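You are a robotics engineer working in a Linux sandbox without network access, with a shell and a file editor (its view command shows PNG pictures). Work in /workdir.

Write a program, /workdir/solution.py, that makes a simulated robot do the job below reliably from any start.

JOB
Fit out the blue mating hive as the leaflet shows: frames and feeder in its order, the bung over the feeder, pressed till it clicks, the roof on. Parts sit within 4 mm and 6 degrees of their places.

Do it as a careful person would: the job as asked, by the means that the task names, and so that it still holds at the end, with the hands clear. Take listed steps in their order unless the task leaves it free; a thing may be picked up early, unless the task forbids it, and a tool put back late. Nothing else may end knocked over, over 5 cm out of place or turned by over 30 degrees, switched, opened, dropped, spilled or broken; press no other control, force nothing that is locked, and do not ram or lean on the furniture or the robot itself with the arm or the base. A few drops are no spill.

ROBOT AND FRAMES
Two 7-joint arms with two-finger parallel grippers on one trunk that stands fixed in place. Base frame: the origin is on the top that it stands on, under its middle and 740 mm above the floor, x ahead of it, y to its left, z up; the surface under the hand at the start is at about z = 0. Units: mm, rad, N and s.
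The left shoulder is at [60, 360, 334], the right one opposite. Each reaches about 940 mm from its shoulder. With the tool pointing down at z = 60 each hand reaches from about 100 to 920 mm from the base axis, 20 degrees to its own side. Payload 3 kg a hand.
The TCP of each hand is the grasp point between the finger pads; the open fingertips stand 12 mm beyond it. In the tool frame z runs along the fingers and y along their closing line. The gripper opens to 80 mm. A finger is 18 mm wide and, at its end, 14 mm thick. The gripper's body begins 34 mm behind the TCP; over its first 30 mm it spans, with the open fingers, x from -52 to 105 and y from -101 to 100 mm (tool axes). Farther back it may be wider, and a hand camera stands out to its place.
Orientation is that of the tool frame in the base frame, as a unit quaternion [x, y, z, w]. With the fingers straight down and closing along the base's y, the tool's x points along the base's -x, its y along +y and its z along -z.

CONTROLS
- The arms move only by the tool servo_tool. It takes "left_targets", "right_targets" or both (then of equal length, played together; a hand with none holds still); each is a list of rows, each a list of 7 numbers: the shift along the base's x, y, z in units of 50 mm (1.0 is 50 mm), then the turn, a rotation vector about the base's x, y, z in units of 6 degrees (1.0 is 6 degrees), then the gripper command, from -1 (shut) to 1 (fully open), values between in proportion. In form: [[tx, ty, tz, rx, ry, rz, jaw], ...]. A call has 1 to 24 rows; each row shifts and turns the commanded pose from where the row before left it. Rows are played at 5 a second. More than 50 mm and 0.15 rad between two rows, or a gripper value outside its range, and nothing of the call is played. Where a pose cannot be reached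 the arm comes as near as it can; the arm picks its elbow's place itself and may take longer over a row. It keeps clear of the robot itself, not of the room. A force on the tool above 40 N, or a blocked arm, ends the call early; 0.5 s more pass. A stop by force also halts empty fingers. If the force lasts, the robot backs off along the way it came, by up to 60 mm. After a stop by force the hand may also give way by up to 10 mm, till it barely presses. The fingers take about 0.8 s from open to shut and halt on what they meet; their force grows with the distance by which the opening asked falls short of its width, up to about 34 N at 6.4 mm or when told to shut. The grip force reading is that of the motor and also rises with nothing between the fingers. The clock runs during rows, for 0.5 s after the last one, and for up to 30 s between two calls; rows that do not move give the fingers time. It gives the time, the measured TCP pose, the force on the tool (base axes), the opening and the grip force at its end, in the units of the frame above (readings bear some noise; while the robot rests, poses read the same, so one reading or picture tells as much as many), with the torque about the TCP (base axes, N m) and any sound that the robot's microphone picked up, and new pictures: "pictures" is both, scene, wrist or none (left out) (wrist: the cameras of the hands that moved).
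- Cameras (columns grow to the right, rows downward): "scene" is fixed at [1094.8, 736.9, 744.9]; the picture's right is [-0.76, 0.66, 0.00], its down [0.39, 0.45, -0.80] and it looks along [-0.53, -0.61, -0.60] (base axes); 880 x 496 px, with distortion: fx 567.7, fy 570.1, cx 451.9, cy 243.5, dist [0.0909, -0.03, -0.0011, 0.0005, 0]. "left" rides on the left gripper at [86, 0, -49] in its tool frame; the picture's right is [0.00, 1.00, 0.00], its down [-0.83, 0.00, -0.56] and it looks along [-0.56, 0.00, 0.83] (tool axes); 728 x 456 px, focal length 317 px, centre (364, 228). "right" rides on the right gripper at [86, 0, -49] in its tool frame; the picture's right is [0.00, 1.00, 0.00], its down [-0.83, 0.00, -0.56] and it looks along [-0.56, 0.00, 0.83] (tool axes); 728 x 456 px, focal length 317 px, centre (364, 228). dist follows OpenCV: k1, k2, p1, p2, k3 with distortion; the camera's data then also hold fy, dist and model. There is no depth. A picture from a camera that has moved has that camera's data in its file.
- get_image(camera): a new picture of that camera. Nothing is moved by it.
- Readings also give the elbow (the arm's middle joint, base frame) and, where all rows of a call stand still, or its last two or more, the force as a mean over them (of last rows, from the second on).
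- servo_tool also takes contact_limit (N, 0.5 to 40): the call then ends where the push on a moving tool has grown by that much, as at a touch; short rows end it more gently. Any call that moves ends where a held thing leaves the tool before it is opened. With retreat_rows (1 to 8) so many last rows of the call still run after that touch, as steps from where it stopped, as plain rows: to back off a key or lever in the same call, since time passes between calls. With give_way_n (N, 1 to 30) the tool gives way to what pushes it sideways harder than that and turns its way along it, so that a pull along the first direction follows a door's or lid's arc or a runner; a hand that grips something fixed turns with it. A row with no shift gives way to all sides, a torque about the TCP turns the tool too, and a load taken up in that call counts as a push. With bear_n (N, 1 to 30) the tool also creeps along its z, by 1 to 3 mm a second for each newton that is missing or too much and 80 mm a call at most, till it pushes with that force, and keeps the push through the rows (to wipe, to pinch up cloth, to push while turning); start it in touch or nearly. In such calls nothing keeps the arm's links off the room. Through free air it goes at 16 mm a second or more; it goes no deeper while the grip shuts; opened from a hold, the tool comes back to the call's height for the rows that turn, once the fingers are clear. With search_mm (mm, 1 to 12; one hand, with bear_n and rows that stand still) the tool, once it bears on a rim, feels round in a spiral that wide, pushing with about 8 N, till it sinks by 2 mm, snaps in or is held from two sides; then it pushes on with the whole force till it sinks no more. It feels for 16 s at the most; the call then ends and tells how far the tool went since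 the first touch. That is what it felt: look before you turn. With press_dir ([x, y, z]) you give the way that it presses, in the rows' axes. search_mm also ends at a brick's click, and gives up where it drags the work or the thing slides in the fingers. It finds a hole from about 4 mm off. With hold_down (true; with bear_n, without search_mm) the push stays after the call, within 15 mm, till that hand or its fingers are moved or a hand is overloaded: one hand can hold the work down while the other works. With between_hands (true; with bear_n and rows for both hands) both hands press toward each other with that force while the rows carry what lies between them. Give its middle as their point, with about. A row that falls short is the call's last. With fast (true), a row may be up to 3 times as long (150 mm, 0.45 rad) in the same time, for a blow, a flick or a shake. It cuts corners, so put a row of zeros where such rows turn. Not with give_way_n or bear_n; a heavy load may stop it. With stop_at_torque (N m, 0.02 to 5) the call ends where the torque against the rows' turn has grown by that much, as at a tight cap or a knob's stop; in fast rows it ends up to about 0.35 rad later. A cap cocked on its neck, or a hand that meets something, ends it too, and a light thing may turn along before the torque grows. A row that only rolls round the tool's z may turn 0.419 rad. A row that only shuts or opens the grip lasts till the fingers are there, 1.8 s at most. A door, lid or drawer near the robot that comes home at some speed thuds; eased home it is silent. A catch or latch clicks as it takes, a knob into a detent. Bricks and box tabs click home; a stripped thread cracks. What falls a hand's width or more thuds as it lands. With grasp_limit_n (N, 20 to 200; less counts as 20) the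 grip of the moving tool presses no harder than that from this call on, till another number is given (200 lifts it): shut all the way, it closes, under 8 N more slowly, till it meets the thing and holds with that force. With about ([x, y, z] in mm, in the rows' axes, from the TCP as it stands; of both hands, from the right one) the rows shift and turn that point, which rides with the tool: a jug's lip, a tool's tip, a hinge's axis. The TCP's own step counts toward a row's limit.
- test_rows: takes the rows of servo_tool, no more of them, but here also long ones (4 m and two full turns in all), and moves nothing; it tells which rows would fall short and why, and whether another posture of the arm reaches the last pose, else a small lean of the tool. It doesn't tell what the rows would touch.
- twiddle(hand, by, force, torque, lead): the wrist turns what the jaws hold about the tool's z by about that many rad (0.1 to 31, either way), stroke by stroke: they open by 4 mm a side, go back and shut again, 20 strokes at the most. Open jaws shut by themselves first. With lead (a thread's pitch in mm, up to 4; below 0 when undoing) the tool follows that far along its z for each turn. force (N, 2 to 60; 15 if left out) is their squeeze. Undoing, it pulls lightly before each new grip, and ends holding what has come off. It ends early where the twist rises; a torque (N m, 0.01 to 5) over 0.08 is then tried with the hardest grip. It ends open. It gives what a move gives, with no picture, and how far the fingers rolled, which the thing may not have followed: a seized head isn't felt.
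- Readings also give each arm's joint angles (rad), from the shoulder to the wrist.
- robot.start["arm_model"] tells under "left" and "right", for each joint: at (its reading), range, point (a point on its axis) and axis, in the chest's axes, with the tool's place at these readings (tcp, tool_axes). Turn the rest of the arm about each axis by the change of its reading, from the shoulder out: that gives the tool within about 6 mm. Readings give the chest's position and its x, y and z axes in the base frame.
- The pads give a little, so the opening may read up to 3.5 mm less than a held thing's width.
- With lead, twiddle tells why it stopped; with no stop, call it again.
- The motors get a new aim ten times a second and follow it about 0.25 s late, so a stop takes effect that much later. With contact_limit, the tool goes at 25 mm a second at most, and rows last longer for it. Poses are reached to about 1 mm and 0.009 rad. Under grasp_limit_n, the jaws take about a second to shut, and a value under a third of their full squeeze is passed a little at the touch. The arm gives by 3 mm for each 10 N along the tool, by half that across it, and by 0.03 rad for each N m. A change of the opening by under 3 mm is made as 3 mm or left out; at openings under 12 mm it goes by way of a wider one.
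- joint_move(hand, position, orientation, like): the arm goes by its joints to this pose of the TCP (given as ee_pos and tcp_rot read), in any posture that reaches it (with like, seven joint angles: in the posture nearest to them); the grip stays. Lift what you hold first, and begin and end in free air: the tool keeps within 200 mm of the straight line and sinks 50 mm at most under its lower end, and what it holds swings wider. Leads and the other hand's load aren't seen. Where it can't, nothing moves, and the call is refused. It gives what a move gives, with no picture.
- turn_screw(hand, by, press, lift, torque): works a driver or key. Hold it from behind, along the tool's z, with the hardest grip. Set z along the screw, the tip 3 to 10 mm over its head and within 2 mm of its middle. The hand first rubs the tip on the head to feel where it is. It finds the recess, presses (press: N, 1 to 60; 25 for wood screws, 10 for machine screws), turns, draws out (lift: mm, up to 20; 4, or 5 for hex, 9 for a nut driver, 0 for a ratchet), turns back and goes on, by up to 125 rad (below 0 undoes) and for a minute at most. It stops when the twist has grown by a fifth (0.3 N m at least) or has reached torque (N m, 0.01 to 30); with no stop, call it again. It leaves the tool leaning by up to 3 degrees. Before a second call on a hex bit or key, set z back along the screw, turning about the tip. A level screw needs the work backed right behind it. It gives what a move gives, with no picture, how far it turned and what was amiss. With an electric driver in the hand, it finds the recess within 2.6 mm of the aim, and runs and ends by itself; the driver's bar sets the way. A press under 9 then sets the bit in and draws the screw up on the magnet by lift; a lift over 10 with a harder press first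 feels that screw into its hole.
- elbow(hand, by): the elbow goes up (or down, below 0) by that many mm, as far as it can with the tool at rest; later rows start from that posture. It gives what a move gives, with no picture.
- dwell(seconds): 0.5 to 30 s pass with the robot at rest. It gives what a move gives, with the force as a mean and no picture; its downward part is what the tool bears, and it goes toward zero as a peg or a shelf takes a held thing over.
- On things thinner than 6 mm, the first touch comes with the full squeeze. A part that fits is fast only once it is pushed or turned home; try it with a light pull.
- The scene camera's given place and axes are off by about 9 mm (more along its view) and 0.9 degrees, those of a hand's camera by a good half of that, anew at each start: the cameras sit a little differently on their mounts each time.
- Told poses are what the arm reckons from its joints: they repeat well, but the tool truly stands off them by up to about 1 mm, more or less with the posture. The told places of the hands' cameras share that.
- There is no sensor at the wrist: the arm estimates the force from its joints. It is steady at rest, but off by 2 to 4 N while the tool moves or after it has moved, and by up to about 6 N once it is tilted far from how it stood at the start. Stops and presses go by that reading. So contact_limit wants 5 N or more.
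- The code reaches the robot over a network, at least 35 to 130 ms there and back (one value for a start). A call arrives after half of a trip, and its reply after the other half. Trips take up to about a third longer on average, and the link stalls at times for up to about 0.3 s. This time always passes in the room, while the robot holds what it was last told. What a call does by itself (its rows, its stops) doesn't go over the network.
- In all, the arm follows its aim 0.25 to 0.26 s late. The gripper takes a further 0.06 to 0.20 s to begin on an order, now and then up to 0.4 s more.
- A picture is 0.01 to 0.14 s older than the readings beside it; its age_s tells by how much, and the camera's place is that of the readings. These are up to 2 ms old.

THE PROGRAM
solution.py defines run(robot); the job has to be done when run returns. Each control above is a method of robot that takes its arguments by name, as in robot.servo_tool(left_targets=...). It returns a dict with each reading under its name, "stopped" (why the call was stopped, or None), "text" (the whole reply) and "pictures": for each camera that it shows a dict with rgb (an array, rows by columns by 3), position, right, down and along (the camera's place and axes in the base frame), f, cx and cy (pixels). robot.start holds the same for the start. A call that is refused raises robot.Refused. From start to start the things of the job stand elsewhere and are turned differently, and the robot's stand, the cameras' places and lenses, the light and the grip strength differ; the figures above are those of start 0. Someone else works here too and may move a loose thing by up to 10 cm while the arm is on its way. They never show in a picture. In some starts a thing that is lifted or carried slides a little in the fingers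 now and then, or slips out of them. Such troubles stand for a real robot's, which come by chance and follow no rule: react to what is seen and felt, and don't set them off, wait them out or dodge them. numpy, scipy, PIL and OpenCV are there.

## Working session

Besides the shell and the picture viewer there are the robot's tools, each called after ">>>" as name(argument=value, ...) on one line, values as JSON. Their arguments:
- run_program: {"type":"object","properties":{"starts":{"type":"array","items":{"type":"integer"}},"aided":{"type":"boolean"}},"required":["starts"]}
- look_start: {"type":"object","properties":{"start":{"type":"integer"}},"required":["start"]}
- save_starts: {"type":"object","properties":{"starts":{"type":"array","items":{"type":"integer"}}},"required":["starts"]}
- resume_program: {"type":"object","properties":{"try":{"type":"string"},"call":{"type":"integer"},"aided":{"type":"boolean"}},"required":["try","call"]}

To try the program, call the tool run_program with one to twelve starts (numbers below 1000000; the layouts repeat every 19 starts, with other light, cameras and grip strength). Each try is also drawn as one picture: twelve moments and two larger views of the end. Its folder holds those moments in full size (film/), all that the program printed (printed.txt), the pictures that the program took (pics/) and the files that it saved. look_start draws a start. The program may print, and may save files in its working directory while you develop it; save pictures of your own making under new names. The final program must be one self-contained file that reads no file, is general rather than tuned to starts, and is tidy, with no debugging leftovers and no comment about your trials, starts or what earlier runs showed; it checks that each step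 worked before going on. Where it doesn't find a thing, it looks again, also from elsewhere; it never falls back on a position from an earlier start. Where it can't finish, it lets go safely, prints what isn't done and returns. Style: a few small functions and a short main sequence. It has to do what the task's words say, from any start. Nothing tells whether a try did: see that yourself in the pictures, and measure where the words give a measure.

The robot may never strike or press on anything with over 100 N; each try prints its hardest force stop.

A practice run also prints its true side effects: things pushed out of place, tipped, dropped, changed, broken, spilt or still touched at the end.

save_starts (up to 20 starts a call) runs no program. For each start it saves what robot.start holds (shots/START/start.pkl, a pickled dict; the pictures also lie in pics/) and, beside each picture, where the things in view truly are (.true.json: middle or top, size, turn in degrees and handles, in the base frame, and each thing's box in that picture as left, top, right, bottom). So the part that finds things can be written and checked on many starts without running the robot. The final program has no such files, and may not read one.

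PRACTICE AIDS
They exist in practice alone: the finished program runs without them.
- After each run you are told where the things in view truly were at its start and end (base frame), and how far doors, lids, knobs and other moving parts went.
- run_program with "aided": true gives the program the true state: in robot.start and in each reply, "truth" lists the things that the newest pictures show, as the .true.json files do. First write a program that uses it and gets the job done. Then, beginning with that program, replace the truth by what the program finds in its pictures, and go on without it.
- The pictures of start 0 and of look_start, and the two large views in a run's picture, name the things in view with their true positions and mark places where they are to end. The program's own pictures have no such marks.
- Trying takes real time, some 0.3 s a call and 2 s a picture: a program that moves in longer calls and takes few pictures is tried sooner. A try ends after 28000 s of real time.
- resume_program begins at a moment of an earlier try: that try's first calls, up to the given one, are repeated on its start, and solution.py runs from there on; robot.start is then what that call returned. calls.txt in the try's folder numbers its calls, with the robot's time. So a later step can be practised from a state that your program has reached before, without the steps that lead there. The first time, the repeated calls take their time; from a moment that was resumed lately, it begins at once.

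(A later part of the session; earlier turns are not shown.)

```bash
cd /workdir; cat src/s3_see.py; cat dev/hook.py dev/build.py dev/ed.py
```

```text
# ---------------------------------------------------------------- seeing

# The ranges of log(red / green), log(blue / green) and log(green).
COLOURS = {'blue': [(-.7, .08), (-.22, .7), (2, 6)], 'white': [(-.04, .2), (-.32, .05), (4.9, 6)],
           'red': [(.72, 2), (-.5, 0), (2, 6)], 'orange': [(.56, 1.5), (-2, -.55), (3, 6)],
           'yellow': [(0, .28), (-1.6, -.55), (4.6, 6)], 'green': [(-1.5, -.25), (-1.6, -.35), (2, 6)],
           'brown': [(.28, .65), (-.54, -.05), (2, 4.5)], 'wood': [(.28, .62), (-1, -.48), (3.5, 6)],
           'metal': [(-.1, .27), (-.44, .1), (2, 6)]}


def likeness(rgb, colour):
    """0 to 1 for each pixel: how well it suits the named colour."""
    r, g, b = np.moveaxis(np.log(rgb + 6), -1, 0)
    fits = [np.clip(1 + np.minimum(value - low, high - value) / fade, 0, 1)
            for value, (low, high), fade in zip((r - g, b - g, g), COLOURS[colour], (.08, .12, .3))]
    return fits[0] * fits[1] * fits[2]


class View:
    """One picture of a hand camera, with the poses of the tool and of the camera (eye)."""

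    def __init__(self, picture, tool_pose, mount, opening, slack=(.5, .15)):
        self.rgb, self.slack = picture['rgb'].astype(np.float32), slack
        self.focus, self.centre = picture['f'], np.array([picture['cx'], picture['cy']]) - .5
        self.tool, self.eye = tool_pose, tool_pose @ mount
        self.area = (180, 760), (self.eye[1, 3] - 560, self.eye[1, 3] + 560)
        self.fingers = [(FINGER, tool_pose @ pose(yaw=turn) @ pose(y=opening / 2)) for turn in (0, 180)]

    def project(self, points, eye):
        local = apply(inv(eye), points)
        return local[..., :2] / np.maximum(local[..., 2:], 1) * self.focus + self.centre

    def inside(self, pixels):
        return ((pixels > 4) & (pixels < np.array(self.rgb.shape[1::-1]) - 5)).all(-1)

    def sample(self, pixels):
        pixels = pixels.astype(np.float32)
        return cv2.remap(self.rgb, pixels[..., 0], pixels[..., 1], cv2.INTER_LINEAR, None, cv2.BORDER_REPLICATE)

    def shows(self, points, eye, blockers):
        """Which of the points are in the picture and hidden by nothing."""
        shown = self.inside(self.project(points, eye)) & ((points - eye[:3, 3]) @ eye[:3, 2] > 20)
        limit = 1 - .8 / norm(points - eye[:3, 3], axis=1)
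        for shape, T in [*blockers, *self.fingers]:
            shown[shown] = shape.entry(T, eye[:3, 3], points[shown]) > limit[shown]
        return shown


def visible_edges(view, eye, shape, T, blockers):
    """The shape's edge points that this view should show: index, pixel, outward normal, on the outline."""
    points = apply(T, shape.points)
    index = np.flatnonzero(view.shows(points, eye, [(shape, T), *blockers]))
    points = points[index]
    pixels = view.project(points, eye)
    along = view.project(points + shape.tangents[index] @ T[:3, :3].T, eye) - pixels
    grain = norm(points - eye[:3, 3], axis=1) / view.focus
    normals = along @ [[0, 1], [-1, 0]] / (norm(along, axis=1, keepdims=True) + 1e-9)
    aside = normals @ eye[:3, :2].T * .7 * grain[:, None]
    before, behind = [np.isfinite(shape.entry(T, eye[:3, 3], points + s * aside)) for s in (1, -1)]
    normals[before] *= -1
    outline = before != behind
    use = np.where(shape.marked[index], before & behind, outline) & (norm(along, axis=1) * grain > .25)
    return index[use], pixels[use], normals[use], outline[use]


def match_edges(view, eye, shape, T, blockers, reach):
    """Pairs model edge points with picture edges up to reach pixels off; also counts those looked for."""
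    index, pixels, normals, outline = visible_edges(view, eye, shape, T, blockers)
    if not len(index):
        return index, pixels, normals, 0
    offsets = np.arange(-2 * reach - 8, 2 * reach + 9) / 2
    across = pixels[:, None] + offsets[:, None] * normals[:, None]
    along = (normals @ [[0, 1], [-1, 0]])[:, None]
    profile = sum(view.sample(across + s * along) for s in (-1.5, 0, 1.5)) / 3
    change = norm(profile[:, 4:] - profile[:, :-4], axis=2)
    before, step, after = change[:, 3:-5], change[:, 4:-4], change[:, 5:-3]
    contrast = step / (norm(profile[:, 6:-6], axis=2) + 60)
    suits = likeness(profile, shape.colour)
    border = np.where(outline[:, None], suits[:, 1:-11] * (1 - suits[:, 11:-1]), 0)
    score = np.sqrt(contrast) * (.25 + border) * np.exp(-(offsets[6:-6] / reach) ** 2)
    score *= (step >= before) & (step > after) & (contrast > .035)
    pick = np.arange(len(index)), score.argmax(1)
    bend = np.minimum(before[pick] - 2 * step[pick] + after[pick], -1e-6)
    shift = offsets[6:-6][pick[1]] + .25 * (before[pick] - after[pick]) / bend
    found = score[pick] > 0
    return index[found], (pixels + shift[:, None] * normals)[found], normals[found], len(index)


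def solve(residuals, sigma, start, softness):
    """Robust least squares for parameters that have a zero-mean prior of the given spread."""
    x = start.copy()
    r = residuals(x)
    J = np.array([(residuals(x + 1e-3 * e) - r) / 1e-3 for e in np.eye(len(x))]).T
    for _ in range(5):
        weighted = J.T / (1 + (r / softness) ** 2) ** 2 / (2 * softness) ** 2
        x -= np.linalg.solve(weighted @ J + np.diag(sigma ** -2.), weighted @ r + x / sigma ** 2)
        r = residuals(x)
    return x


@dataclass
class Guess:
    """A shape near the pose T, uncertain by sigma along and about the axes of a pivot."""
    shape: Shape
    T: np.ndarray
    sigma: tuple
    pivot: np.ndarray = None
    found: int = 0
    sought: int = 0

    def moved(self, step):
        pivot = self.T if self.pivot is None else self.pivot
        return pivot @ twist(step) @ inv(pivot) @ self.T

    @property
    def support(self):
        return self.found / (self.sought + 5)


def fit(views, guesses, blockers=(), reaches=(8, 5, 3, 2)):
    """Moves the guesses onto the pictures' edges; returns how the camera moved within its slack."""
    spreads = [np.repeat(views[0].slack, 3)] + [np.repeat((.3, .06), 3) / (1 if len(views) > 1 else 100)] * len(views)
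    sigma = np.concatenate(spreads + [g.sigma for g in guesses])
    x = np.zeros(len(sigma))

    def unpack(x):
        shared, *steps = x.reshape(-1, 6)
        return ([v.eye @ twist(shared) @ twist(s) for v, s in zip(views, steps)],
                [g.moved(s) for g, s in zip(guesses, steps[len(views):])])

    def errors(x):
        eyes, poses = unpack(x)
        return [((views[i].project(apply(poses[j], guesses[j].shape.points[index]), eyes[i]) - pixels) * normals).sum(1)
                for (i, j), (index, pixels, normals, _) in matches.items()]

    for reach in reaches:
        eyes, poses = unpack(x)
        placed = [(g.shape, T) for g, T in zip(guesses, poses)]
        matches = {(i, j): match_edges(views[i], eyes[i], *placed[j], [*placed[:j], *placed[j + 1:], *blockers], reach)
                   for i, j in product(range(len(views)), range(len(guesses)))}
        x = solve(lambda x: np.concatenate(errors(x)), sigma, x, reach / 2.5)
    for ((_, j), match), error in zip(matches.items(), errors(x)):
        guesses[j].found += (abs(error) < 1).sum()
        guesses[j].sought += match[3]
    for guess, T in zip(guesses, unpack(x)[1]):
        guess.T = T
    return twist(x[:6])


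@cache
def top_probes(shape):
    """Points on the shape's upper edges with their directions, and points on its upper faces."""
    on_top = (abs(shape.tops(shape.points * .998) - shape.points[:, 2]) < 1) | shape.marked
    edges = np.flatnonzero(on_top & (shape.points[:, 2] > shape.tops(shape.points * 1.002) - 1)
                           & (abs(shape.tangents[:, 2]) < .5))
    edges = edges[::max(1, len(edges) // 70)]
    faces = np.random.default_rng(0).uniform(shape.corners.min(0), shape.corners.max(0), (600, 3))
    faces[:, 2] = shape.tops(faces)
    faces = faces[np.isfinite(faces[:, 2])][:40]
    return shape.points[edges], np.arctan2(shape.tangents[edges, 1], shape.tangents[edges, 0]), faces


def rectified(view, xs, ys, z, colour):
    """Maps of a level plane: how well each cell suits an edge in 12 directions, and the colour."""
    pixels = view.project(np.stack(np.broadcast_arrays(xs[:, None], ys, z), -1), view.eye)
    flat = view.sample(pixels)
    dx, dy = np.gradient(np.log(flat + 25), axis=(0, 1))
    xx, xy, yy = [(a * b).sum(2) for a, b in ((dx, dx), (dx, dy), (dy, dy))]
    shown = view.inside(pixels)
    even, odd = [cv2.blur(m * shown / (xx + yy + .02), (2, 2)) for m in (yy - xx, -2 * xy)]
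    maps = [even * np.cos(a) + odd * np.sin(a) for a in np.arange(12) * np.pi / 6]
    return np.float32(maps + [likeness(flat, colour) * shown])


def search(view, shape, z, area, turn, count):
    """The likeliest poses of an upright shape at height z in an area; it repeats after the given turn."""
    cell = 1.6 + shape.radius / 80
    pad = int(shape.radius / cell) + 2
    xs, ys = [np.arange(low - pad * cell, high + pad * cell, cell) for low, high in area]
    edges, directions, faces = top_probes(shape)
    probes = np.vstack([edges, faces])
    levels, layers = np.unique(((probes[:, 2] - probes[:, 2].max()) / 6).round(), return_inverse=True)
    maps = [rectified(view, xs, ys, z + probes[layers == k, 2].mean(), shape.colour) for k in range(len(levels))]
    rows, columns = len(xs) - 2 * pad, len(ys) - 2 * pad
    best, best_yaw = np.zeros((2, rows, columns), np.float32)
    for yaw in np.arange(0, turn, np.degrees(1.6 * cell / shape.radius)):
        cells = (apply(pose(yaw=yaw), probes)[:, :2] / cell).round().astype(int) + pad
        kinds = np.r_[((np.degrees(directions) + yaw) / 15).round().astype(int) % 12, [12] * len(faces)]
        sums = np.zeros((2, rows, columns), np.float32)
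        for layer, kind, (i, j) in zip(layers, kinds, cells):
            sums[kind // 12] += maps[layer][kind, i:i + rows, j:j + columns]
        score = sums[0] * abs(sums[0]) * (sums[1] + 10)
        best_yaw[score > best] = yaw
        best = np.maximum(best, score)
    peaks = np.argwhere((best == cv2.dilate(best, np.ones((7, 7)))) & (best > .25 * best.max()))
    peaks = peaks[np.argsort(-best[tuple(peaks.T)])[:count]]
    return [pose(xs[i + pad], ys[j + pad], z, best_yaw[i, j]) for i, j in peaks]


def tint(view, shape, T, blockers):
    """How well the upper faces of a shape at T have its colour, as far as they are seen."""
    points = apply(T, top_probes(shape)[2])
    points = points[view.shows(points, view.eye, [(shape, T), *blockers])]
    if not len(points):
        return 0.
    return likeness(view.sample(view.project(points, view.eye)[None]), shape.colour).mean()


def covered_table(views, blockers, area):
    """The points of the table in an area that no view shows as bare wood, as far as they are seen."""
    cells = np.mgrid[slice(*area[0], 3), slice(*area[1], 3), :1][..., 0].transpose(1, 2, 0).astype(float)
    seen, bare = np.zeros((2, *cells.shape[:2]), bool)
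    for view in views:
        shown = view.shows(cells.reshape(-1, 3), view.eye, blockers).reshape(seen.shape)
        red, _, blue = np.moveaxis(np.log(view.sample(view.project(cells, view.eye)) + 6), -1, 0)
        seen |= shown
        bare |= shown & (red - blue > .7 * np.percentile((red - blue)[shown], 75)) if shown.any() else False
    return cells[cv2.morphologyEx(np.uint8(seen & ~bare), cv2.MORPH_OPEN, np.ones((5, 5))) > 0]


# ================================================================ DEV ONLY
import pickle, sys, time, zlib, traceback, base64
np.set_printoptions(suppress=True, linewidth=200, precision=1, floatmode='fixed')
DEV = dict(ONLY={}, STATE=None, TRIES=2)
#DEVCONFIG
TR = open('trace.txt', 'w', buffering=1)
def tr(*a): print(*a, file=TR)
def P6(T): return np.r_[T[:3, 3], Rotation.from_matrix(T[:3, :3]).as_euler('ZYX', degrees=True)]
class Recorder:
    def __init__(s, robot):
        s.robot, s.start, s.Refused, s.n, s.t, s.truth = robot, robot.start, robot.Refused, 0, 0, None
        s.f = open('log.pkl', 'wb'); s.dump('start', {}, robot.start)
    def dump(s, name, args, r):
        q = dict(r); q['pictures'] = {c: {**p, 'rgb': zlib.crc32(np.ascontiguousarray(p['rgb']).tobytes())} for c, p in (r.get('pictures') or {}).items()}
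        pickle.dump((name, args, q), s.f); s.f.flush()
    def __getattr__(s, name):
        def call(**args):
            names = [f.name for f in traceback.extract_stack()]
            if name == 'servo_tool' and DEV.get('NOW') and 'insert' in names and 'travel' in names:
                key = [k for k in args if k.endswith('_targets')][0]; rows = [list(r) for r in args[key]]; w = DEV.pop('NOW')
                k = int(RNG.integers(0, min(DEV.get('ROWS', 4), max(1, len(rows) - 2)))); tr(f'    DROP at row {k} of {len(rows)}')
                rows = rows[:k + 3]
                for r in rows[k:]: r[6] = min(1., (w + 14) / 40 - 1)
                r = s.robot.servo_tool(**{key: rows}); s.n += 1; s.dump(name, {key: rows}, r)
                args = {key: [[0, 0, 0, 0, 0, 0, -1.]]}
            r = getattr(s.robot, name)(**args); s.n += 1; s.dump(name, args, r)
            st = '>'.join(f.name for f in traceback.extract_stack()[:-1] if f.name not in ('run', 'attempt', 'install', 'play', 'follow', '<module>', 'look', 'main', 'dev_run') and f.filename == run.__code__.co_filename)
            if name == 'get_image':
                tr(f'#{s.n} {st} PIC {args["camera"]}'); s.truth = r.get('truth')
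            else:
                s.t = r['time_s']; hs = [h for h in ('left', 'right') if args.get(h + '_targets') or args.get('hand') == h] or ['left']
                for h in hs:
                    T = pose(*r[h + '_ee_pos']); T[:3, :3] = Rotation.from_quat(r[h + '_tcp_rot']).as_matrix()
                    o = {k: v for k, v in args.items() if not k.endswith('_targets') and v}
                    extra = {k: v for k, v in r.items() if not k.startswith(('stops so', 'stopped in', 'left', 'right', 'chest', 'pictures', 'text', 'time_s', 'truth', 'taken')) and v is not None}
                    tr(f'#{s.n} t{s.t:.0f} {st} {h[0]}{len(args.get(h + "_targets", []))}', o or '', np.r_[T[:3, 3], tool_angles(T)], 'F', np.array(r[h + '_force']), 'w', r[h + '_gripper_width'], extra or '')
            return r
        return call
_fit = fit
def fit(views, guesses, *a, **k):
    before = [g.T for g in guesses]; out = _fit(views, guesses, *a, **k); who = sys._getframe(1).f_code.co_name
    if who not in ('rate', 'trial', 'measure'):
        for g, B in zip(guesses, before): tr(f'    {who} {g.shape.colour} {g.found}/{g.sought}', P6(g.T), 'moved', step_between(np.eye(4), inv(B) @ g.T))
        if len(guesses) == 2: tr('    rel', P6(inv(guesses[1].T) @ guesses[0].T))
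    return out
_put = Thing.put
def put(s, T, parent=None):
    who = sys._getframe(1).f_code.co_name; _put(s, T, parent)
    L = sys._getframe(1).f_locals
    if who in ('find', 'track_down', 'confirm', 'refresh', 'calibrate') and parent is None: tr(f'    put {who} {s.name}', P6(T), 'mark %.2f' % L.get('mark', L.get('support', 0)))
Thing.put = put
_attempt = attempt
def state(bench):
    k = bench.kit; idx = lambda p: None if p is None else p.name if isinstance(p, Arm) else k.things.index(p)
    return dict(arms=[(a.mount, a.jaw) for a in bench.arms], things=[(t.local, idx(t.parent)) for t in k.things], homes=[getattr(t, 'home', None) for t in k.things], mat=k.mat)
def restore(bench, S):
    k = bench.kit
    for a, (m, j) in zip(bench.arms, S['arms']): a.mount, a.jaw, a.slack = m, j, (.5, .15)
    while len(k.things) < len(S['things']): k.things.append(Thing('rack', RACK_BAY, 0, 180))
    for t, (l, p) in zip(k.things, S['things']): t.local, t.parent = l, None if p is None else k.things[p]
    for t, h in zip(k.things, S['homes']): t.home = h
    k.mat = S['mat'] if 'mat' in S else apply(k.slide.home, SLIDE.middle)[:2]
    for t in k.things:
        if t.parent is not None: t.floor = t.host.floor + t.seat[2, 3]; t.shape = t.fitted or t.shape
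def attempt(bench, part):
    R = bench.arms[0].robot; i = bench.kit.parts.index(part)
    only = DEV['ONLY'].get(round(R.start['left_ee_pos'][1]), DEV['ONLY'].get(0))
    if only is not None and i not in only: return
    pickle.dump(state(bench), open(f'state_{i}_{R.n}.pkl', 'wb')); tr(f'=== {i} {part.name} from call {R.n}')
    cycles = DEV.get('CYCLES', 1) if i in DEV.get('DROP', ()) else 0; orig = part.T
    try:
        for c in range(cycles):
            DEV['NOW'] = part.handles[0].width; DEV['BACK'] = (bench, orig) if c < cycles - 1 else None; tr(f'--- cycle {c}')
            try: _attempt(bench, part); print('OK')
            except Cycle: print('ok')
        if not cycles: _attempt(bench, part)
    except Setback as e:
        if 'DROP' not in DEV: raise
        print('FAILED', e); put_back(bench); part.astray = False
    finally: DEV['BACK'] = None; DEV.pop('NOW', 0); print(f'{i}@{R.t:.0f}', end=' ')
class Cycle(Exception): pass
_print = print
def print(*a, **k):
    if 'DROP' in DEV and a and 'file' not in k and str(a[0]).startswith('Trying again'): tr('    !! ' + a[0]); return _print(a[0].split(', as ')[1].replace('the ', '').replace('entrance ', '').replace('queen ', '')[:-1] + ';', end=' ')
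    _print(*a, **k)
_insert, _line_up = insert, line_up
def insert(kit, arm, part, seat):
    global line_up
    rng = np.random.default_rng(1); R = arm.robot
    if DEV.get('BACK') and not DEV.get('NOW'):
        arm.travel(part.outside(seat, part.stops[0]) @ inv(part.local), kit); _line_up(kit, arm, part); bench, orig = DEV['BACK']
        set_down(bench, arm, part, min((orig @ pose(yaw=y) for y in range(0, 360, max(part.turn, 30))), key=lambda T: -arm.ease(T @ inv(part.local)))); raise Cycle
    def line_up(kit, arm, part):
        ok = _line_up(kit, arm, part); e = rng.normal(0, 1, 3) * DEV['ERR']; count[0] += 1
        if ok: part.host.put(part.host.T @ pose(e[0], e[1], 0, .4 * e[2]), part.host.parent); tr('    ERR', e)
        return ok
    for k in range(DEV.get('REPEAT', 0)):
        count = [0]
        try: _insert(kit, arm, part, seat); print(f'{count[0] - 1}({part.distance(seat):.1f})', end=' ')
        except Setback: print('X', end=' '); continue
        arm.move(raised(arm.T, part.stops[0] - part.distance(seat)), 15)
    line_up = _line_up; _insert(kit, arm, part, seat)
_run = run
def run(robot):
    global survey
    if DEV['STATE']:
        S = pickle.loads(base64.b64decode(DEV['STATE'])); survey = lambda bench: restore(bench, S)
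        robot.start['pictures'] = {h: dict(position=[0, 0, 0], right=[1, 0, 0], down=[0, 1, 0], along=[0, 0, 1], rgb=np.zeros(1)) for h in ('left', 'right')}
    global RNG; RNG = np.random.default_rng(int(robot.start['pictures']['left']['rgb'].sum()) + DEV.get('SEED', 0))
    _run(Recorder(robot))
# python3 dev/build.py [final | only=<layout>:<i,j,..>;... | state=<file>]
import sys,glob,base64,pickle
src=''.join(open(f).read() for f in sorted(glob.glob('/workdir/src/s[1-9]*.py')))
if 'final' not in sys.argv:
    cfg=''
    for a in sys.argv[1:]:
        k,v=a.split('=',1)
        if k=='only':
            for item in v.split(';'):
                l,ids=item.split(':'); key=0 if l=='*' else round(pickle.load(open(f'/workdir/shots/{l}/start.pkl','rb'))['left_ee_pos'][1])
                cfg+=f"DEV['ONLY'][{key}]={[int(i) for i in ids.split(',') if i]}\n"
        if k=='drop': cfg+=f"DEV['DROP']=[{v}]\n"
        if k in('cycles','rows'): cfg+=f"DEV['{k.upper()}']={v}\n"
        if k=='seed': cfg+=f"DEV['SEED']={v}\n"
        if k=='repeat': cfg+=f"DEV['REPEAT'],DEV['ERR']={v}\n"
        if k=='state': cfg+=f"DEV['STATE']={base64.b64encode(open(v,'rb').read())!r}\n"
    src+=open('/workdir/dev/hook.py').read().replace('#DEVCONFIG\n',cfg)
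open('/workdir/solution.py','w').write(src); compile(src,'s','exec'); print(len(src.splitlines()),'lines')
class Ed:
    def __init__(s,p): s.p='/workdir/'+p; s.s=open(s.p).read()
    def rep(s,a,b):
        assert s.s.count(a)==1,(s.s.count(a),a); s.s=s.s.replace(a,b); return s.save()
    def between(s,a,b,new):
        i=s.s.index(a); j=s.s.index(b,i) if b else len(s.s); s.s=s.s[:i]+new+s.s[j:]; return s.save()
    def save(s): open(s.p,'w').write(s.s); return s
G,P,S,A,J=[Ed('src/'+f) for f in ('s1_geom.py','s2_parts.py','s3_see.py','s4_arm.py','s5_job.py')]
```

```bash
cd /workdir; cat v/t62.py; cat v/t63.py; ls; ls tries 2>/dev/null | tail -30; cat solution.py | head -60; cat dev/dv.py; cat dev/mocks.sh; wc -l dev/*.py
```

```text
exec(open('dev/dv.py').read())
import re
for d in sorted(os.path.dirname(f) for p in sys.argv[1].split(',') for f in glob.glob(f'runs/{p}*/log.pkl')):
    run=d.split('/')[-1]; L=readlog(run); R=[r for n,a,r in L if 'left_elbow' in r and n!='get_image']; s=run
    for h in('left','right'):
        J=np.array([r[h+'_joint angles'] for r in R]); E=np.array([r[h+'_elbow'] for r in R])
        s+=f" | {h[0]} j1 {J[:,0].min():.1f}..{J[:,0].max():.1f} j3 {J[:,2].min():.1f}..{J[:,2].max():.1f} ez {E[:,2].min():.0f}"
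    T=' '.join(r['text'] for r in R)
    print(s,'| leant',len(re.findall('leant',T)),'reach',[(n,m) for n,(_,_,r) in enumerate(L) for m in re.findall(r'\(row \d+: ([^;]*); short by ([\d.]+) mm and ([\d.]+)',r.get('text',''))][:3])
exec(open('dev/dv.py').read())
import re
run,h=sys.argv[1:3]; a,b=map(int,sys.argv[3:5]); L=readlog(run); t={int(l[1:].split()[0]):l for l in open(glob.glob(f'runs/{run}/trace.txt')[0]) if l[0]=='#'}; last=np.zeros(7)+9
for n,(nm,args,r) in enumerate(L):
    if a<=n<=b and args.get(h+'_targets'):
        J=np.array(r[h+'_joint angles'])
        if abs(J-last)[[0,2]].max()>.45: print(n,t[n].split()[2][-28:],re.search(r'\[([^\]]*)\]',t[n])[1].replace('  ',' ').replace('  ',' '),J.round(1),np.round(r[h+'_elbow']).astype(int)); last=J
dev
pics
runs
shots
solution.py
src
start0
v
"""Fits out the mating hive: floor slide, entrance block, frames, crown board, queen cage, bung, roof.

Things are found by fitting models of their edges to the hand cameras' pictures. A held part is lined
up with its place in one picture that shows both. Poses are 4 x 4 matrices; units are mm and degrees.
"""
from bisect import bisect
from contextlib import suppress
from dataclasses import dataclass, field
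from functools import cache
from itertools import chain, pairwise, product

import cv2
import numpy as np
from scipy.spatial import ConvexHull
from scipy.spatial.transform import Rotation

inv = np.linalg.inv
norm = np.linalg.norm


class Setback(Exception):
    """A step did not work."""


# ---------------------------------------------------------------- poses

def pose(x=0., y=0., z=0., yaw=0., pitch=0., roll=0.):
    T = np.eye(4)
    T[:3, :3] = Rotation.from_euler('ZYX', [yaw, pitch, roll], degrees=True).as_matrix()
    T[:3, 3] = x, y, z
    return T


def twist(step):
    """The pose for a shift and a rotation vector."""
    T = np.eye(4)
    T[:3, :3] = cv2.Rodrigues(np.radians(step[3:]))[0]
    T[:3, 3] = step[:3]
    return T


def step_between(A, B):
    """The shift and the rotation vector, in the base's axes, that lead from pose A to pose B."""
    turn = Rotation.from_matrix(B[:3, :3] @ A[:3, :3].T)
    return np.r_[B[:3, 3] - A[:3, 3], turn.as_rotvec(degrees=True)]


def close(A, B, distance, angle):
    step = step_between(A, B)
    return norm(step[:3]) <= distance and norm(step[3:]) <= angle


def apply(T, points):
    return np.asarray(points, float) @ T[:3, :3].T + T[:3, 3]


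def heading(T):
    return np.degrees(np.arctan2(T[1, 0], T[0, 0]))


# dev helpers on top of the solution's source parts
import sys,json,glob,pickle,time,os
for _f in sorted(glob.glob('/workdir/src/s[1-9]*.py')): exec(compile(open(_f).read(),_f,'exec'))
np.set_printoptions(suppress=True,linewidth=200,precision=2)
def loadpic(f):
    j=json.load(open(f[:-4]+'.json')); j['rgb']=cv2.imread(f)[...,::-1]; return j
CAMERA=pose(86,0,-49,90,0,-34.3)
def mkview(j,mount=np.eye(4),opening=80):
    told=pose(*j['position']); told[:3,:3]=Rotation.from_matrix(np.array([j['right'],j['down'],j['along']]).T).as_matrix()
    return View(j,told@inv(CAMERA),CAMERA@mount,opening)
def loadviews(run,mounts=None,opening=80,first=False):
    V={}
    for f in sorted(glob.glob(f'{run}/pics/*.png')):
        n,h=f.split('/')[-1][:-4].split('_')
        if h=='scene' or (n=='000' and not first): continue
        v=mkview(loadpic(f),mounts[h] if mounts else np.eye(4),opening); v.hand=h; V[int(n),h[0]]=v
    return V
def mounts0():
    cal=pickle.load(open('/workdir/runs/003_start0/cal.pkl','rb'))
    return {h:twist(np.r_[x[:3],np.degrees(x[3:6])]) for h,x in cal.items()}
def untwist(T): return step_between(np.eye(4),T)
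def draw(v,items,crop=True,sc=2,eye=None,blockers=(),r=1):
    eye=v.eye if eye is None else eye
    im=cv2.resize((255*(v.rgb[...,::-1]/255)**.7).astype(np.uint8),None,fx=sc,fy=sc,interpolation=cv2.INTER_CUBIC); A=[np.zeros((0,2))]
    for k,(sh,T) in enumerate(items):
        i,px,n,o=visible_edges(v,eye,sh,T,[*items[:k],*items[k+1:],*blockers]); A.append(px)
        for p in px: cv2.circle(im,tuple(((p+.5)*sc*16-8).astype(int)),int(16*r),[(255,255,0),(255,0,255),(0,255,0)][k%3],-1,cv2.LINE_AA,4)
    A=np.vstack(A)
    if crop and len(A):
        a=np.maximum(A.min(0)-12,0)*sc; b=(A.max(0)+12)*sc; im=im[int(a[1]):int(b[1]),int(a[0]):int(b[0])]
    return im
def stack(ims,horiz=False):
    if horiz: return stack([i.transpose(1,0,2) for i in ims]).transpose(1,0,2)
    w=max(i.shape[1] for i in ims)
    return np.vstack([np.pad(i,((0,4),(0,w-i.shape[1]),(0,0))) for i in ims])
def flow(ims,W=1500):
    rows=[[]]
    for i in ims:
        if rows[-1] and sum(j.shape[1]+4 for j in rows[-1])+i.shape[1]>W: rows.append([])
        rows[-1].append(i)
    return stack([stack(r,True) for r in rows])
def ortho(v,T,ex,ey,o,xr,yr,sc,grid=10,eye=None):
    X,Y=np.meshgrid(np.arange(xr[0],xr[1],1/sc),np.arange(yr[1],yr[0],-1/sc))
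    uv=v.project(apply(T,np.array(o)+X[...,None]*np.array(ex)+Y[...,None]*np.array(ey)),v.eye if eye is None else eye).astype(np.float32)
    im=cv2.remap(np.ascontiguousarray(v.rgb[...,::-1]),uv[...,0],uv[...,1],cv2.INTER_CUBIC).clip(0,255)
    im=(255*(im/255.)**.7).astype(np.uint8); g=im.copy()
    for x in range(int(np.ceil(xr[0]/grid))*grid,int(xr[1]),grid):
        c=int(round((x-xr[0])*sc)); cv2.line(g,(c,0),(c,im.shape[0]),(0,255,255),1)
        if sc*grid>35 or x%(2*grid)==0:
            for q in (im,g): cv2.putText(q,str(x),(c+1,10),0,.35,(0,255,0),1)
    for y in range(int(np.ceil(yr[0]/grid))*grid,int(yr[1]),grid):
        c=int(round((yr[1]-y)*sc)); cv2.line(g,(0,c),(im.shape[1],c),(0,255,255),1)
        for q in (im,g): cv2.putText(q,str(y),(0,c-1),0,.35,(0,255,0),1)
    return cv2.addWeighted(im,.72,g,.28,0)
EX,EY,EZ=np.eye(3)
def truth(start):
    """true poses (my origins) of a layout"""
    T={}
    for c in ('scene','left','right'):
        for t in json.load(open(f'/workdir/shots/{start%19}/pics/000_{c}.true.json'))['things']:
            T[t['name'],tuple(t['centre'])]=t
    out=[]
    for (n,c),t in T.items():
        P=pose(c[0],c[1],t['foot_top_z'][0],t['yaw'])
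        if n=='hive body': out.append(('hive',P@pose(y=9)))
        elif n=='floor slide': out.append(('slide',P@pose(y=-42)))
        elif n=='entrance block': out.append(('block',pose(c[0],c[1],10,t['yaw'])@pose(y=5)))
        elif 'frame' in n: out.append(({'y':'yellow','b':'brown','f':'green'}[n[0]],raised(P,94)))
        elif n=='crown board': out.append(('crown',P))
        elif n=='queen cage': out.append(('cage',P))
        elif n=='cork bung': out+=[('bung',P),('stand',pose(c[0],c[1],0,t['yaw']-90)@pose(50))]
        elif n=='hive roof': out.append(('roof',pose(c[0],c[1],10,t['yaw'])))
    return out
SH=dict(hive=hive_shape(),slide=SLIDE,block=BLOCK,yellow=frame_shape('yellow'),brown=frame_shape('brown'),green=frame_shape('green'),crown=crown_shape(),cage=CAGE,bung=BUNG,stand=STAND,roof=roof_shape())
def loadsets():
    out=[]
    for st,k,rgb,T,eye in pickle.load(open('/workdir/v/sets.pkl','rb')):
        out.append((st,k,View(dict(rgb=rgb,f=317,cx=364,cy=228),T,inv(T)@eye,80)))
    return out
TURN=dict(hive=180,slide=360,block=360,yellow=180,brown=180,green=180,crown=360,cage=180,bung=1,stand=360,roof=180)
FLOOR=dict(hive=0,slide=10,block=10,yellow=116,brown=116,green=116,crown=10,cage=11,bung=21,stand=0,roof=10)
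import zlib
def readlog(run):
    f=open(sorted(glob.glob(f'/workdir/runs/{run}*/log.pkl'),key=len)[0],'rb'); L=[]
    while True:
        try: L.append(pickle.load(f))
        except EOFError: return L
def runviews(run,mounts=None):
    """call number -> View, with .hand and .truth"""
    d=sorted(glob.glob(f'/workdir/runs/{run}*'),key=len)[0]; L=readlog(run); V={}
    if mounts is None:
        S=pickle.load(open(sorted(glob.glob(d+'/state_*.pkl'))[0],'rb')); mounts=dict(zip(('left','right'),[m for m,_ in S['arms']]))
    pics={}
    for f in glob.glob(d+'/pics/*.png'):
        im=np.ascontiguousarray(cv2.imread(f)[...,::-1]); pics[zlib.crc32(im.tobytes())]=im
    for n,(name,args,r) in enumerate(L):
        if name!='get_image': last=r; continue
        h=args['camera']; p=dict(r['pictures'][h]); p['rgb']=pics[p['rgb']]
        T=pose(*last[h+'_ee_pos']); T[:3,:3]=Rotation.from_quat(last[h+'_tcp_rot']).as_matrix()
        v=V[n]=View(p,T,mounts[h],last[h+'_gripper_width']); v.hand=h; v.truth=r.get('truth')
    return V
def loadkit(f):
    S=pickle.load(open(glob.glob('/workdir/runs/'+f)[0],'rb')); k=Kit()
    while len(k.things)<len(S['things']): k.things.append(Thing('rack',RACK_BAY,0,180))
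    for t,(l,p) in zip(k.things,S['things']): t.local,t.parent=l,None if p is None else k.things[p]
    return k
def P6(T): return np.r_[T[:3,3],Rotation.from_matrix(T[:3,:3]).as_euler('ZYX',degrees=True)].round(1)
def show(v,sc=1): return cv2.resize((255*(v.rgb[...,::-1]/255)**.8).astype(np.uint8),None,fx=sc,fy=sc,interpolation=cv2.INTER_CUBIC)
def overviews():
    out=[(st,[v for s,k,v in loadsets() if s==st and k[0]==1]) for st in (5,15,2,10,13,9)]
    for r in sorted(glob.glob('/workdir/runs/*/state_*.pkl')):
        d=r.split('/')[-2]
        if d not in [o[-1] for o in out if len(o)>2]:
            V=runviews(d)
            if 2 in V and 4 in V: out.append((int(d.split('start')[1]),[V[2],V[4]],d))
    return [o[:2] for o in out]
class Replay:
    class Refused(Exception): pass
    def __init__(s,run):
        d=sorted(glob.glob(f'/workdir/runs/{run}*'),key=len)[0]; s.L=readlog(run); s.n=0; s.pics={}
        for f in glob.glob(d+'/pics/*.png'):
            im=np.ascontiguousarray(cv2.imread(f)[...,::-1]); s.pics[zlib.crc32(im.tobytes())]=im
        s.start=s.L[0][2]
    def __getattr__(s,name):
        def call(**a):
            s.n+=1; nm,args,r=s.L[s.n]
            if nm!=name: raise EOFError(f'replay diverged at {s.n}')
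            return {**r,'pictures':{c:{**p,'rgb':s.pics[p['rgb']]} for c,p in r['pictures'].items()}}
        return call
#!/bin/bash
cd /workdir; export OMP_NUM_THREADS=1; a=("$@"); n=$(( (${#a[@]}+1)/2 ))
(timeout 570 python3 dev/mock.py ${a[@]:0:$n} > v/m1.txt 2>&1 &  timeout 570 python3 dev/mock.py ${a[@]:$n} > v/m2.txt 2>&1; wait); cat v/m1.txt v/m2.txt | grep -v -e ' grip ' -e ' seat ' -e ' down ' -e '== start' | cut -c1-130
   46 dev/armx.py
   18 dev/build.py
   47 dev/calib_sift.py
   16 dev/cmp.py
  107 dev/dims.py
  129 dev/dv.py
   13 dev/e1.py
   23 dev/e2.py
   29 dev/e3.py
   30 dev/e4.py
    8 dev/ed.py
   15 dev/exp_head.py
  112 dev/hook.py
   43 dev/lib0.py
   19 dev/marg.py
   27 dev/meas.py
  137 dev/mock.py
   17 dev/moved.py
  120 dev/p1_geom.py
  112 dev/p3_fit.py
    9 dev/sheet.py
 1077 total
```

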